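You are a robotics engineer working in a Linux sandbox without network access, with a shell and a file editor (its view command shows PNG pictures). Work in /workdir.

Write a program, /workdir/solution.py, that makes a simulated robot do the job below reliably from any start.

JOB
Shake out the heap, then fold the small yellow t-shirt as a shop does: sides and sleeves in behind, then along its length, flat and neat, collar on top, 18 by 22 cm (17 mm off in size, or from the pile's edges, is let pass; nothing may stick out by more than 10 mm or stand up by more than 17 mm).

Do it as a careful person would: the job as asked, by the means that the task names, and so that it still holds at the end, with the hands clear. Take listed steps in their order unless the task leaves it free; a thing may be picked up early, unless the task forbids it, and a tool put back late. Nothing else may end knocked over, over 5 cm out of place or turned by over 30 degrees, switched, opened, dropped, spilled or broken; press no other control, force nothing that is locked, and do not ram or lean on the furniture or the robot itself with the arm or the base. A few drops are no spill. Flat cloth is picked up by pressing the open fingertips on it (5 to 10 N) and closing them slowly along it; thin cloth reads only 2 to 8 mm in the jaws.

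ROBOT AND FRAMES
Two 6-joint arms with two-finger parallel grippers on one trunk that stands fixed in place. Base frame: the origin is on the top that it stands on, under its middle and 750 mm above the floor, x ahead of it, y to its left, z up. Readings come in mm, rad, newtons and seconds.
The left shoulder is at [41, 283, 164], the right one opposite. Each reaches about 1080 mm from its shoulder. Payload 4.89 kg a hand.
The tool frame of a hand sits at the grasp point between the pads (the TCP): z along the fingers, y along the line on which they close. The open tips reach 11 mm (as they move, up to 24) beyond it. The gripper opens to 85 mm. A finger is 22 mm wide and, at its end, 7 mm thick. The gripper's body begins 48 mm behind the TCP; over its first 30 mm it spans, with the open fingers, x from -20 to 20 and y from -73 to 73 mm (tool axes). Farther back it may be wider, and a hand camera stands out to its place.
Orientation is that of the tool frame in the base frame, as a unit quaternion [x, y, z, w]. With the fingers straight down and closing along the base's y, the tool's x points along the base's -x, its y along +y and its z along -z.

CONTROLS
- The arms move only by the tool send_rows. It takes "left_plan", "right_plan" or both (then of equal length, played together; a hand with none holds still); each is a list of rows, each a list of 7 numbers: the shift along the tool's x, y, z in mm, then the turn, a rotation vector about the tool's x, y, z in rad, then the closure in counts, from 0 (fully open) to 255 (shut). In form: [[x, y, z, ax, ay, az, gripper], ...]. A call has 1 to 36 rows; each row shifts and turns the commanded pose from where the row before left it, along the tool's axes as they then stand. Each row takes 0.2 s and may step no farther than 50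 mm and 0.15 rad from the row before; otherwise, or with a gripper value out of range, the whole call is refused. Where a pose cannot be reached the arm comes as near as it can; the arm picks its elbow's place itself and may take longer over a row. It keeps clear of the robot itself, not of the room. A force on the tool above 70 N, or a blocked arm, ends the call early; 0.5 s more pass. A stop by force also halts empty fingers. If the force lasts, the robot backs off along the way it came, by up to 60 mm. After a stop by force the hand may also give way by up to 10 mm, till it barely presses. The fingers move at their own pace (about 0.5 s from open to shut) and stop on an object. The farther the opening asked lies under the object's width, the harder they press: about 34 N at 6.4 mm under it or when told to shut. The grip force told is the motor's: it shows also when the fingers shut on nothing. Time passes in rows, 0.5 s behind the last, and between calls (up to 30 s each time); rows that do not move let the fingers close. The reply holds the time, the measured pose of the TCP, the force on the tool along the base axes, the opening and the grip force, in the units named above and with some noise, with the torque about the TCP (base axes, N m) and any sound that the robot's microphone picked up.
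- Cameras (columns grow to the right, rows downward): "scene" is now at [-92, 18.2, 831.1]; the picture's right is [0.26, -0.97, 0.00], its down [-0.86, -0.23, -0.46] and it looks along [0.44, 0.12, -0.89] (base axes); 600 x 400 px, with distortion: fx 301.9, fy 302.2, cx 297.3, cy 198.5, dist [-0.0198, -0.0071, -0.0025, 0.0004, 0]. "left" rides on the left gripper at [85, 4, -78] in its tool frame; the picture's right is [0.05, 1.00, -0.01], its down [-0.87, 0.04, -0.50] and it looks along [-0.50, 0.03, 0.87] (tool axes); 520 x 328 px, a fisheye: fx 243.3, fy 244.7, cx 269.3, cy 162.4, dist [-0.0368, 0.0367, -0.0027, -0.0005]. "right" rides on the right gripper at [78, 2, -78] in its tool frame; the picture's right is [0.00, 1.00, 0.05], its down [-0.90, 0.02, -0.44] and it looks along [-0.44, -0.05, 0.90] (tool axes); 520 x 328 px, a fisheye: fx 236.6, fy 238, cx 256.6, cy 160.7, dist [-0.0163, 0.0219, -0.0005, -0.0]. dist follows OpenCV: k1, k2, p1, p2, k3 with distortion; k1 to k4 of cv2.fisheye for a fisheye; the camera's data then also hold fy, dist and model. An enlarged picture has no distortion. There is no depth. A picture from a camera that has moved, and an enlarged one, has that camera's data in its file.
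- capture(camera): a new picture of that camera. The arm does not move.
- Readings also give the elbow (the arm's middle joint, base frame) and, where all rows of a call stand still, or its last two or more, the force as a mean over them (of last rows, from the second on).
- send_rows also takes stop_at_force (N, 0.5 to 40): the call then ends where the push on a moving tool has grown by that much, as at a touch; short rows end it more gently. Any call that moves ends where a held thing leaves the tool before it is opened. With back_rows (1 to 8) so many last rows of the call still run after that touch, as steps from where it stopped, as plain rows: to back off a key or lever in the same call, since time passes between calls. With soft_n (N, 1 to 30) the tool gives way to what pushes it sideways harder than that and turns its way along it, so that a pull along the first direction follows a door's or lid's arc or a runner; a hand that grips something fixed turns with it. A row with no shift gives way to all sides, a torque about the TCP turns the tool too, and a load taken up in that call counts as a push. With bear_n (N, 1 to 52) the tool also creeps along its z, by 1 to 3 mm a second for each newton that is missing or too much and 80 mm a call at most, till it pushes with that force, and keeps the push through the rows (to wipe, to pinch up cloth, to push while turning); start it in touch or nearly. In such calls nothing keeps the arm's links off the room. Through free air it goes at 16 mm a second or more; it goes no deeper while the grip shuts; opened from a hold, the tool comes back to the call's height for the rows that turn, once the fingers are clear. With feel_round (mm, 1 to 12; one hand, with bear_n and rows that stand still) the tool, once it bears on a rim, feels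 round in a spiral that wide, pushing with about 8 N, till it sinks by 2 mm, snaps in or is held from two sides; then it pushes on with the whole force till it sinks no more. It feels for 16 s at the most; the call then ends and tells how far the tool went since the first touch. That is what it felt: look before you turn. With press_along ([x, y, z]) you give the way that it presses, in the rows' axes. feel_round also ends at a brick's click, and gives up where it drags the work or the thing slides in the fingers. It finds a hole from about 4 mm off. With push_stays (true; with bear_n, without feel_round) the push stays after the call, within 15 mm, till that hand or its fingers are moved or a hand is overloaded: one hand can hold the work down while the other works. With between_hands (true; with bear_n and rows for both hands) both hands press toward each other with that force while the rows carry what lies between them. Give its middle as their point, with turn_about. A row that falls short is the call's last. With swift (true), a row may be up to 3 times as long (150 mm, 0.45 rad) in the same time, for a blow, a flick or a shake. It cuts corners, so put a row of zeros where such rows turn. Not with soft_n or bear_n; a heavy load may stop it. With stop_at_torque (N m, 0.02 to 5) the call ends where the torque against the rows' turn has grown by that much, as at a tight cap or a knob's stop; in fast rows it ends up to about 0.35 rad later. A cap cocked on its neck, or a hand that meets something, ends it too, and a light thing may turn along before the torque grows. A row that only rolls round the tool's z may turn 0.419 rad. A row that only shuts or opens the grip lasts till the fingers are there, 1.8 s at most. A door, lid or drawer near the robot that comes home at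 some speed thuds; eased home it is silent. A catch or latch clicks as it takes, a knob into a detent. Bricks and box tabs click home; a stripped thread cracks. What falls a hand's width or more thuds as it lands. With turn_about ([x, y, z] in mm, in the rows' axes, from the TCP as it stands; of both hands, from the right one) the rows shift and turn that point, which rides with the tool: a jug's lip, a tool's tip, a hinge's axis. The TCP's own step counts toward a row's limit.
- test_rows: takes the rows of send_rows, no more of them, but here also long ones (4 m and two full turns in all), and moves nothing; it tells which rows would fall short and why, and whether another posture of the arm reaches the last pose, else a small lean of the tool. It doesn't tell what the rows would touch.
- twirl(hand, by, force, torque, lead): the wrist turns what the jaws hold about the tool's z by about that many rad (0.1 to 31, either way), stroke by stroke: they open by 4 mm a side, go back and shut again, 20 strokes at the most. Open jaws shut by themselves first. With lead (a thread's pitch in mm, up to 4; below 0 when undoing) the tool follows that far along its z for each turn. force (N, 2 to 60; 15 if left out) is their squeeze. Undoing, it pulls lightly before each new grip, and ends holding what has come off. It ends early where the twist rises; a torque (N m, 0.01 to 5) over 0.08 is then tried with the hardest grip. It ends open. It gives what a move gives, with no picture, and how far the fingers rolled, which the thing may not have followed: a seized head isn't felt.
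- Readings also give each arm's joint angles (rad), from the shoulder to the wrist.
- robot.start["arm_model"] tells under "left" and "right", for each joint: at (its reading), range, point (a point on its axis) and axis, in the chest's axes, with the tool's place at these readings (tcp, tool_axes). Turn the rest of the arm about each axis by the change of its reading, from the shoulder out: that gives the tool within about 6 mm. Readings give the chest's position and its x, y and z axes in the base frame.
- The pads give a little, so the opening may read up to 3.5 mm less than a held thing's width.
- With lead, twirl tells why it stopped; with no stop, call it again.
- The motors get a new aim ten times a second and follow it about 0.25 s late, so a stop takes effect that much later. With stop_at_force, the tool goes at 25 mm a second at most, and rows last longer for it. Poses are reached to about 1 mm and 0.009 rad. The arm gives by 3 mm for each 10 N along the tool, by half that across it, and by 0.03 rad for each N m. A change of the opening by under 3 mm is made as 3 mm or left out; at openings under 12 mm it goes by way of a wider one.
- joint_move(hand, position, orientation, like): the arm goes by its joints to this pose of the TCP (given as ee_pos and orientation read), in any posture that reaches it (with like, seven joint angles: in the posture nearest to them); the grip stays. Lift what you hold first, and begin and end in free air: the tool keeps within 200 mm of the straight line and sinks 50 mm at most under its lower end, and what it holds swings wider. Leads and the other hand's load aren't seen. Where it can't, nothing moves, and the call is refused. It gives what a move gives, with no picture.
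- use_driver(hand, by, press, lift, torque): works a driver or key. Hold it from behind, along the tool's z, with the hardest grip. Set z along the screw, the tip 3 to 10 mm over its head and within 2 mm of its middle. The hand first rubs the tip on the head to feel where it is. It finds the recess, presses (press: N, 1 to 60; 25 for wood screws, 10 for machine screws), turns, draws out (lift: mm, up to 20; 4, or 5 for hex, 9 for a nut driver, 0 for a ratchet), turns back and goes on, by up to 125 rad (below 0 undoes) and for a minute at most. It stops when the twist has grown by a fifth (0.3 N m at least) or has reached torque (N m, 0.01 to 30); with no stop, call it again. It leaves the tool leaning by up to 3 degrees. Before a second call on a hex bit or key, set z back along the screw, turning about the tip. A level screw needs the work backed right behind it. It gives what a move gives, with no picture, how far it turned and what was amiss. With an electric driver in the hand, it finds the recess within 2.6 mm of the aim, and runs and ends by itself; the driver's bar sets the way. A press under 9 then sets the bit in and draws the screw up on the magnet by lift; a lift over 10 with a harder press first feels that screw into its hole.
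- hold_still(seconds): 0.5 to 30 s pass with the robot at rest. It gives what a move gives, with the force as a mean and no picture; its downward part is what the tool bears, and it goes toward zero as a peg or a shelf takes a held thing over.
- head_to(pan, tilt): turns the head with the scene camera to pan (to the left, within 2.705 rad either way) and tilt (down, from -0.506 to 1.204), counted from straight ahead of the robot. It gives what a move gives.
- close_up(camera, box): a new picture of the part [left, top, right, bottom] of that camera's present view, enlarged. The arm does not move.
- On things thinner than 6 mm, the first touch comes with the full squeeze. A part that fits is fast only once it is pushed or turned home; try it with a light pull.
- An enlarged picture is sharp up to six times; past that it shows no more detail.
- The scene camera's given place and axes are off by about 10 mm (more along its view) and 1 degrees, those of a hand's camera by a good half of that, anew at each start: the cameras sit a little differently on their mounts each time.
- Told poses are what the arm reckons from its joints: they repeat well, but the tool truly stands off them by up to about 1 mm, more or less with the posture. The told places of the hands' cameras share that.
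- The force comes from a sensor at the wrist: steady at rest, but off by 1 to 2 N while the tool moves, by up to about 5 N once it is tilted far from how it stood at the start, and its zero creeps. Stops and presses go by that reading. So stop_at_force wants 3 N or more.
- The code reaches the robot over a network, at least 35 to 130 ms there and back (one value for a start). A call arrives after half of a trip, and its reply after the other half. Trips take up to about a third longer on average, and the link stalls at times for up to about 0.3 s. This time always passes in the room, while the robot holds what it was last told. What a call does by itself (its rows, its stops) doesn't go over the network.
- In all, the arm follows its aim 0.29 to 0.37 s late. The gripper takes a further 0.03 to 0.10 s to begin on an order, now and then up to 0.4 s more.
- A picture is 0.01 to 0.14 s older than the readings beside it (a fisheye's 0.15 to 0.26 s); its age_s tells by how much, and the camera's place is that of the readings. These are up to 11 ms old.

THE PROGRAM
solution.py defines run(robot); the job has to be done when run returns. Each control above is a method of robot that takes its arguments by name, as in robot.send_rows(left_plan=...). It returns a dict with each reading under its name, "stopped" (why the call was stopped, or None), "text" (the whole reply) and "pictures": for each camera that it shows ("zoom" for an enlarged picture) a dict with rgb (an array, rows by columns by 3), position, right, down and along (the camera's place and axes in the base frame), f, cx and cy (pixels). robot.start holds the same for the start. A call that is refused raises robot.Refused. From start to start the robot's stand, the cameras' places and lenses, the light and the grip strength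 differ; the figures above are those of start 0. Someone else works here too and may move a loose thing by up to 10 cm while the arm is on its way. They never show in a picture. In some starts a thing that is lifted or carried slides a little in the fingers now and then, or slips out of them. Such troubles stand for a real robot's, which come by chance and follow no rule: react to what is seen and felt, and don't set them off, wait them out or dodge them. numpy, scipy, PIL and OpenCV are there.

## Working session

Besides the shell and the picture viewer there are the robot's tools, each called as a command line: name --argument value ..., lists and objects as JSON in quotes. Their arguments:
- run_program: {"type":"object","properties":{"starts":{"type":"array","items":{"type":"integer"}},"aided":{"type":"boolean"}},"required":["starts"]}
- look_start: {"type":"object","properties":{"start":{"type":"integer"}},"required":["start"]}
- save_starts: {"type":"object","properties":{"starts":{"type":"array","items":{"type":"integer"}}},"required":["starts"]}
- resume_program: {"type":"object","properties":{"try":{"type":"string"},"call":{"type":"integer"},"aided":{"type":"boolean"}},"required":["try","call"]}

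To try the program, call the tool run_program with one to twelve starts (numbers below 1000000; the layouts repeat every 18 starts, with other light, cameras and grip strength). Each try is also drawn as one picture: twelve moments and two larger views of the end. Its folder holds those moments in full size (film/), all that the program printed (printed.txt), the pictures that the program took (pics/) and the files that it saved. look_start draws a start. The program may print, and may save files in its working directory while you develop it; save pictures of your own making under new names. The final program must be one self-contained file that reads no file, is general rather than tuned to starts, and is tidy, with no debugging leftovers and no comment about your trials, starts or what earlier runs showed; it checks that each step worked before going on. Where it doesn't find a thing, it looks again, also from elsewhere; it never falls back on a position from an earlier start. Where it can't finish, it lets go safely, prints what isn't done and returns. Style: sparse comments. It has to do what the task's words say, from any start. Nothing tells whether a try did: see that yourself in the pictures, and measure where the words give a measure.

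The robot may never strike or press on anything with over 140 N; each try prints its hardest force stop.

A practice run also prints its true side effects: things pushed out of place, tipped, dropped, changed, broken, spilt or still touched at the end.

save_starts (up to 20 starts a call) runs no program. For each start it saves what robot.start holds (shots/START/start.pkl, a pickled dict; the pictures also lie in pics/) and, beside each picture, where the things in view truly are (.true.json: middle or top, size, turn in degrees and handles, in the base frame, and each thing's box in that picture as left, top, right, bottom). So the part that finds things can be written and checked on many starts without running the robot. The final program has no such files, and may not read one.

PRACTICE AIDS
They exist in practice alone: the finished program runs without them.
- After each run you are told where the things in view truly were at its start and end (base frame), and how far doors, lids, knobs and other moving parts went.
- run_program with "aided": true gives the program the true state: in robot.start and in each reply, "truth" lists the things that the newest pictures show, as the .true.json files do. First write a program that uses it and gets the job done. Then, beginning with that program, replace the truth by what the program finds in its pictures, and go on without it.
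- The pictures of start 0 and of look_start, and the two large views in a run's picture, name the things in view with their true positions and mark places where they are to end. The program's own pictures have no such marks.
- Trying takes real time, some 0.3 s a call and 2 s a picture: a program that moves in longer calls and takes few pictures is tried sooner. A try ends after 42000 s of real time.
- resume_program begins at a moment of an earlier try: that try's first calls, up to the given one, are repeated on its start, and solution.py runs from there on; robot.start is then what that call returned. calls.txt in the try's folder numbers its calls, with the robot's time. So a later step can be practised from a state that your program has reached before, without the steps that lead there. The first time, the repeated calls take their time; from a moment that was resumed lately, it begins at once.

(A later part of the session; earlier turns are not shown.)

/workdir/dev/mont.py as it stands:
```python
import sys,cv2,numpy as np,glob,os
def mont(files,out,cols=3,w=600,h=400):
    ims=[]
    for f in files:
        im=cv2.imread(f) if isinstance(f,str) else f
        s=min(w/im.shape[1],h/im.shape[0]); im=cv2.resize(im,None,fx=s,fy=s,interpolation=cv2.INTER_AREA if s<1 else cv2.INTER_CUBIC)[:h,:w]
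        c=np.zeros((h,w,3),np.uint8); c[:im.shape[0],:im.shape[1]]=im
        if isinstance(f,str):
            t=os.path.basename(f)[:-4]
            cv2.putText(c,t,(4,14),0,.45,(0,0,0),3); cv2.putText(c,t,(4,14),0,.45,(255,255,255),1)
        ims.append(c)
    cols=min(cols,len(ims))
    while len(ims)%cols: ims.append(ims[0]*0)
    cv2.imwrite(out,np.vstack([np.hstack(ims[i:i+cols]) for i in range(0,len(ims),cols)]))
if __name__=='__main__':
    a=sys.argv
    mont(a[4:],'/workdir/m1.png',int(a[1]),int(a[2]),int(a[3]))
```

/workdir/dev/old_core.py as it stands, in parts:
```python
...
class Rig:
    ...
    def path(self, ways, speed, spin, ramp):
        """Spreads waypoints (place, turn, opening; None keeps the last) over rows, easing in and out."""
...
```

View /workdir/m1.png

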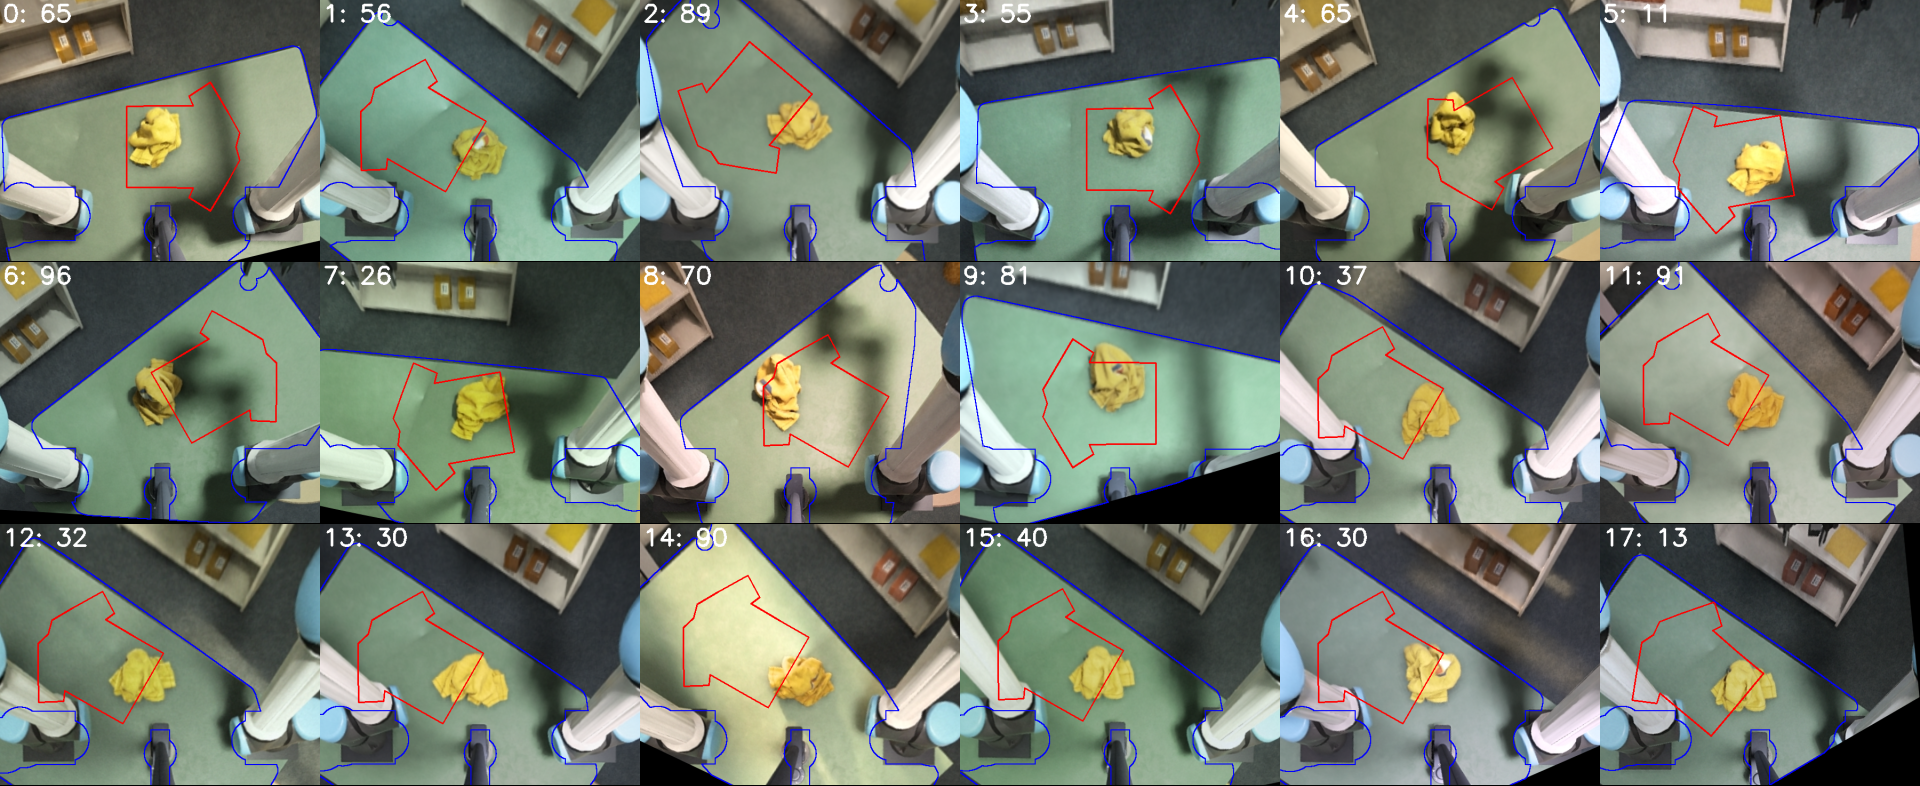

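```bash
cd /workdir && python3 - <<'EOF'
import glob,json,re,sys
sys.path.insert(0,'dev')
from mont import mont
import cv2
out=[]
for s in (0,8,9,3,11,6):
    r=f'runs/011_start{s}'
    z=sorted(glob.glob(r+'/pics/*_zoom.png'))
    for f in z[4:]:
        n=int(f.split('/')[-1][:3])
        if not glob.glob(r+'/pics/%03d_scene.png'%(n-1)):
            im=cv2.imread(f); cv2.putText(im,f'{s}:{n}',(10,50),0,1.6,(255,255,255),3); out.append(im)
print(len(out),out[0].shape)
mont(out,'m1.png',5,384,330)
EOF
```

```text
14 (396, 600, 3)
```

View /workdir/m1.png

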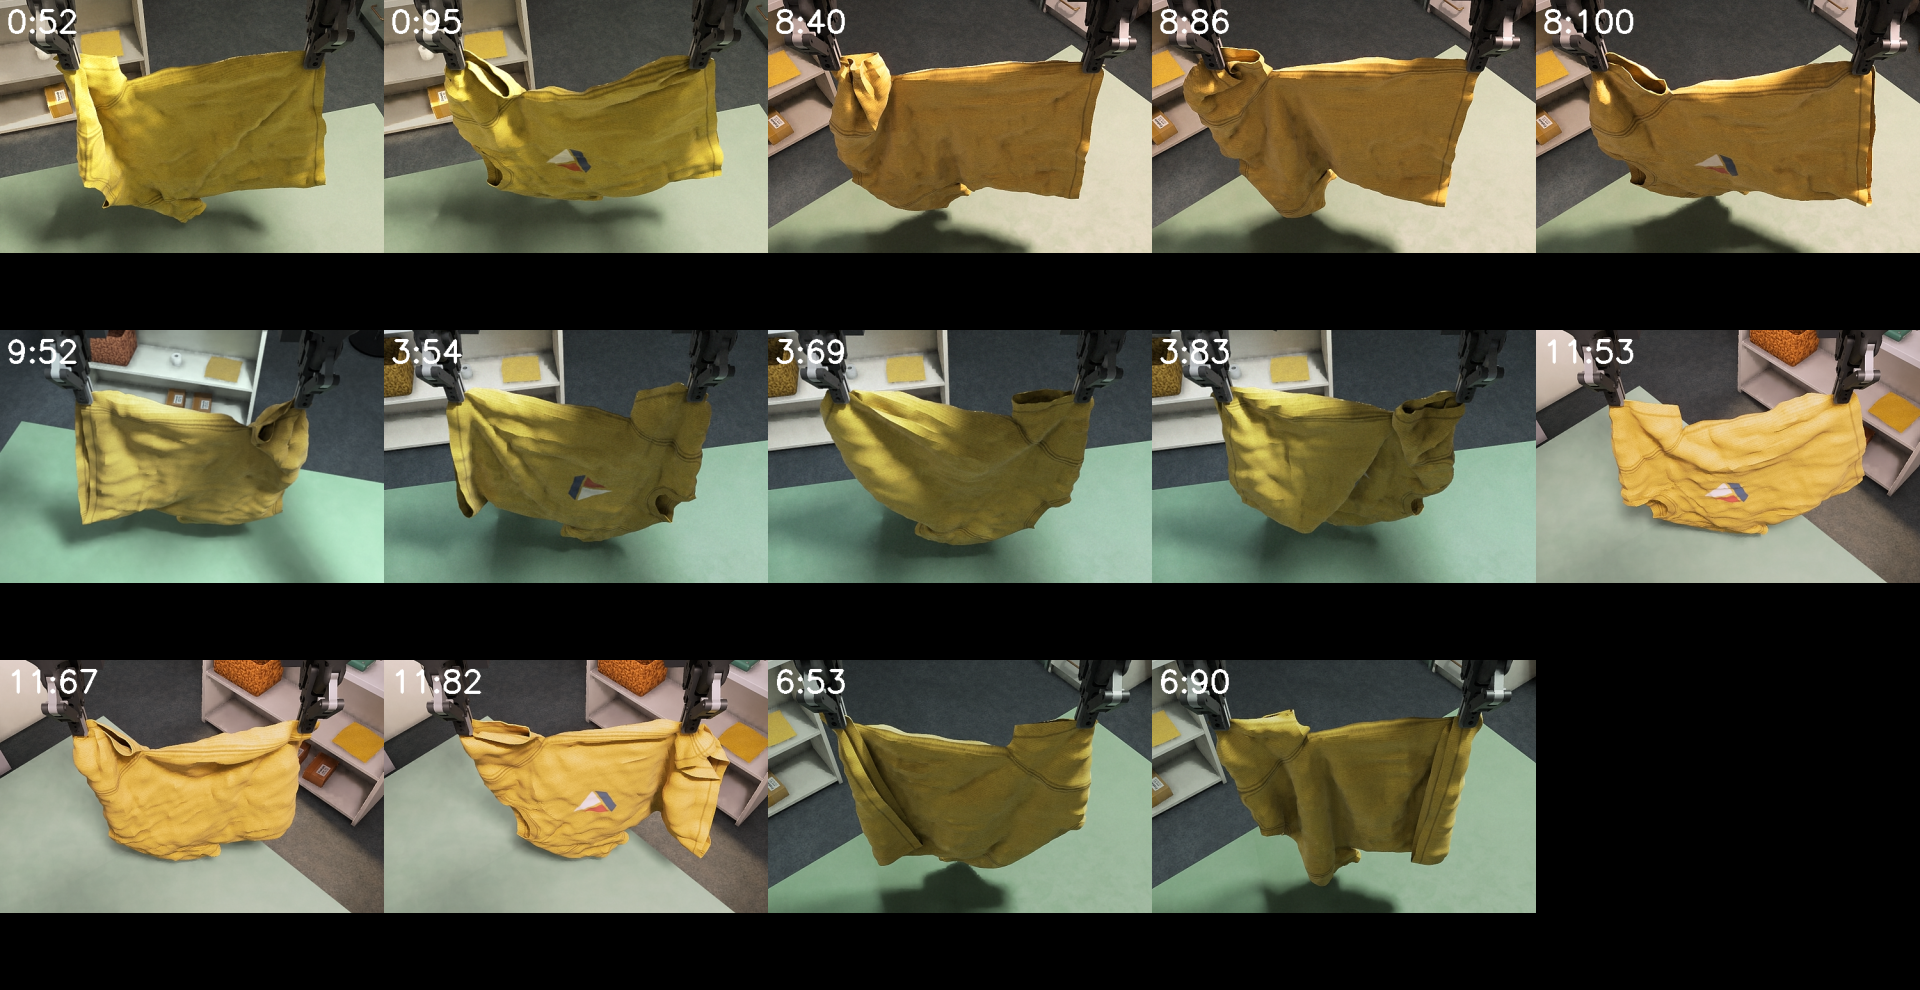

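```bash
cd /workdir && tail -12 runs/011_start11/log.txt | cut -c1-220; python3 dev/mont.py 4 450 450 runs/011_start11/v0[67].jpg runs/011_start3/v0[67].jpg; grep -h "truth" runs/010_start0/log.txt | awk '{print $(NF-5)}' | tr '\n' ' '
```

```text
[144.5|1498] look 0.79 170.42
[144.5|1498] sleeve 10.97 [293.9, 257.1]
[144.5|1498] holds [(np.float64(1.6), (0, 6, 1)), (np.float64(1.5), (0, 6, -1)), (np.float64(3.3), 'side'), (np.float64(1.3), (4, 6, -1)), (np.float64(0.6), 'ends'), (np.float64(0.6), 'ends')]
[144.5|1498] ACT 6 (0, 6, 1) [208.0, -50.0] [504.0, 212.0]
[147.5|1506] down l [500.5, 208.2, 17.9] F[-1.1, -0.2, 7.3] w38.7 r [205.0, -53.9, 18.0] F[-0.4, -0.5, 5.8] w39.2 
[149.8|1534] pinched l [504.2, 211.2, 19.5] F[-0.1, -2.1, 5.9] w3.5 r [208.8, -50.8, 19.6] F[0.4, -1.3, 5.1] w3.5 
[154.0|1585] stretched l [301.9, 210.5, 361.0] F[0.7, -0.8, -0.4] w3.5 r [300.2, -210.0, 361.2] F[0.2, 0.4, -0.1] w3.5 
[154.0|1585] span 424.5 399.5
[156.1|1613] lay 23.25 [308.7, 242.7] 1.15 [-0.9, 0.4]
[161.4|1670] laid l [390.8, 438.5, 30.9] F[0.0, -0.5, -0.5] w3.5 r [217.2, 51.0, 28.7] F[1.1, -0.2, 0.0] w3.5 
[165.4|1697] truth [[200,53,-1],[487,7,5],[647,305,6],[451,264,-6]] [435,441,-5] 0.78 top 17.0 [416.0, 237.0, 0.0] 
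[165.4|1697] ACT 7 gave up
0.43 0.73 0.14 0.63 0.9 0.62 0.88 0.88 
```

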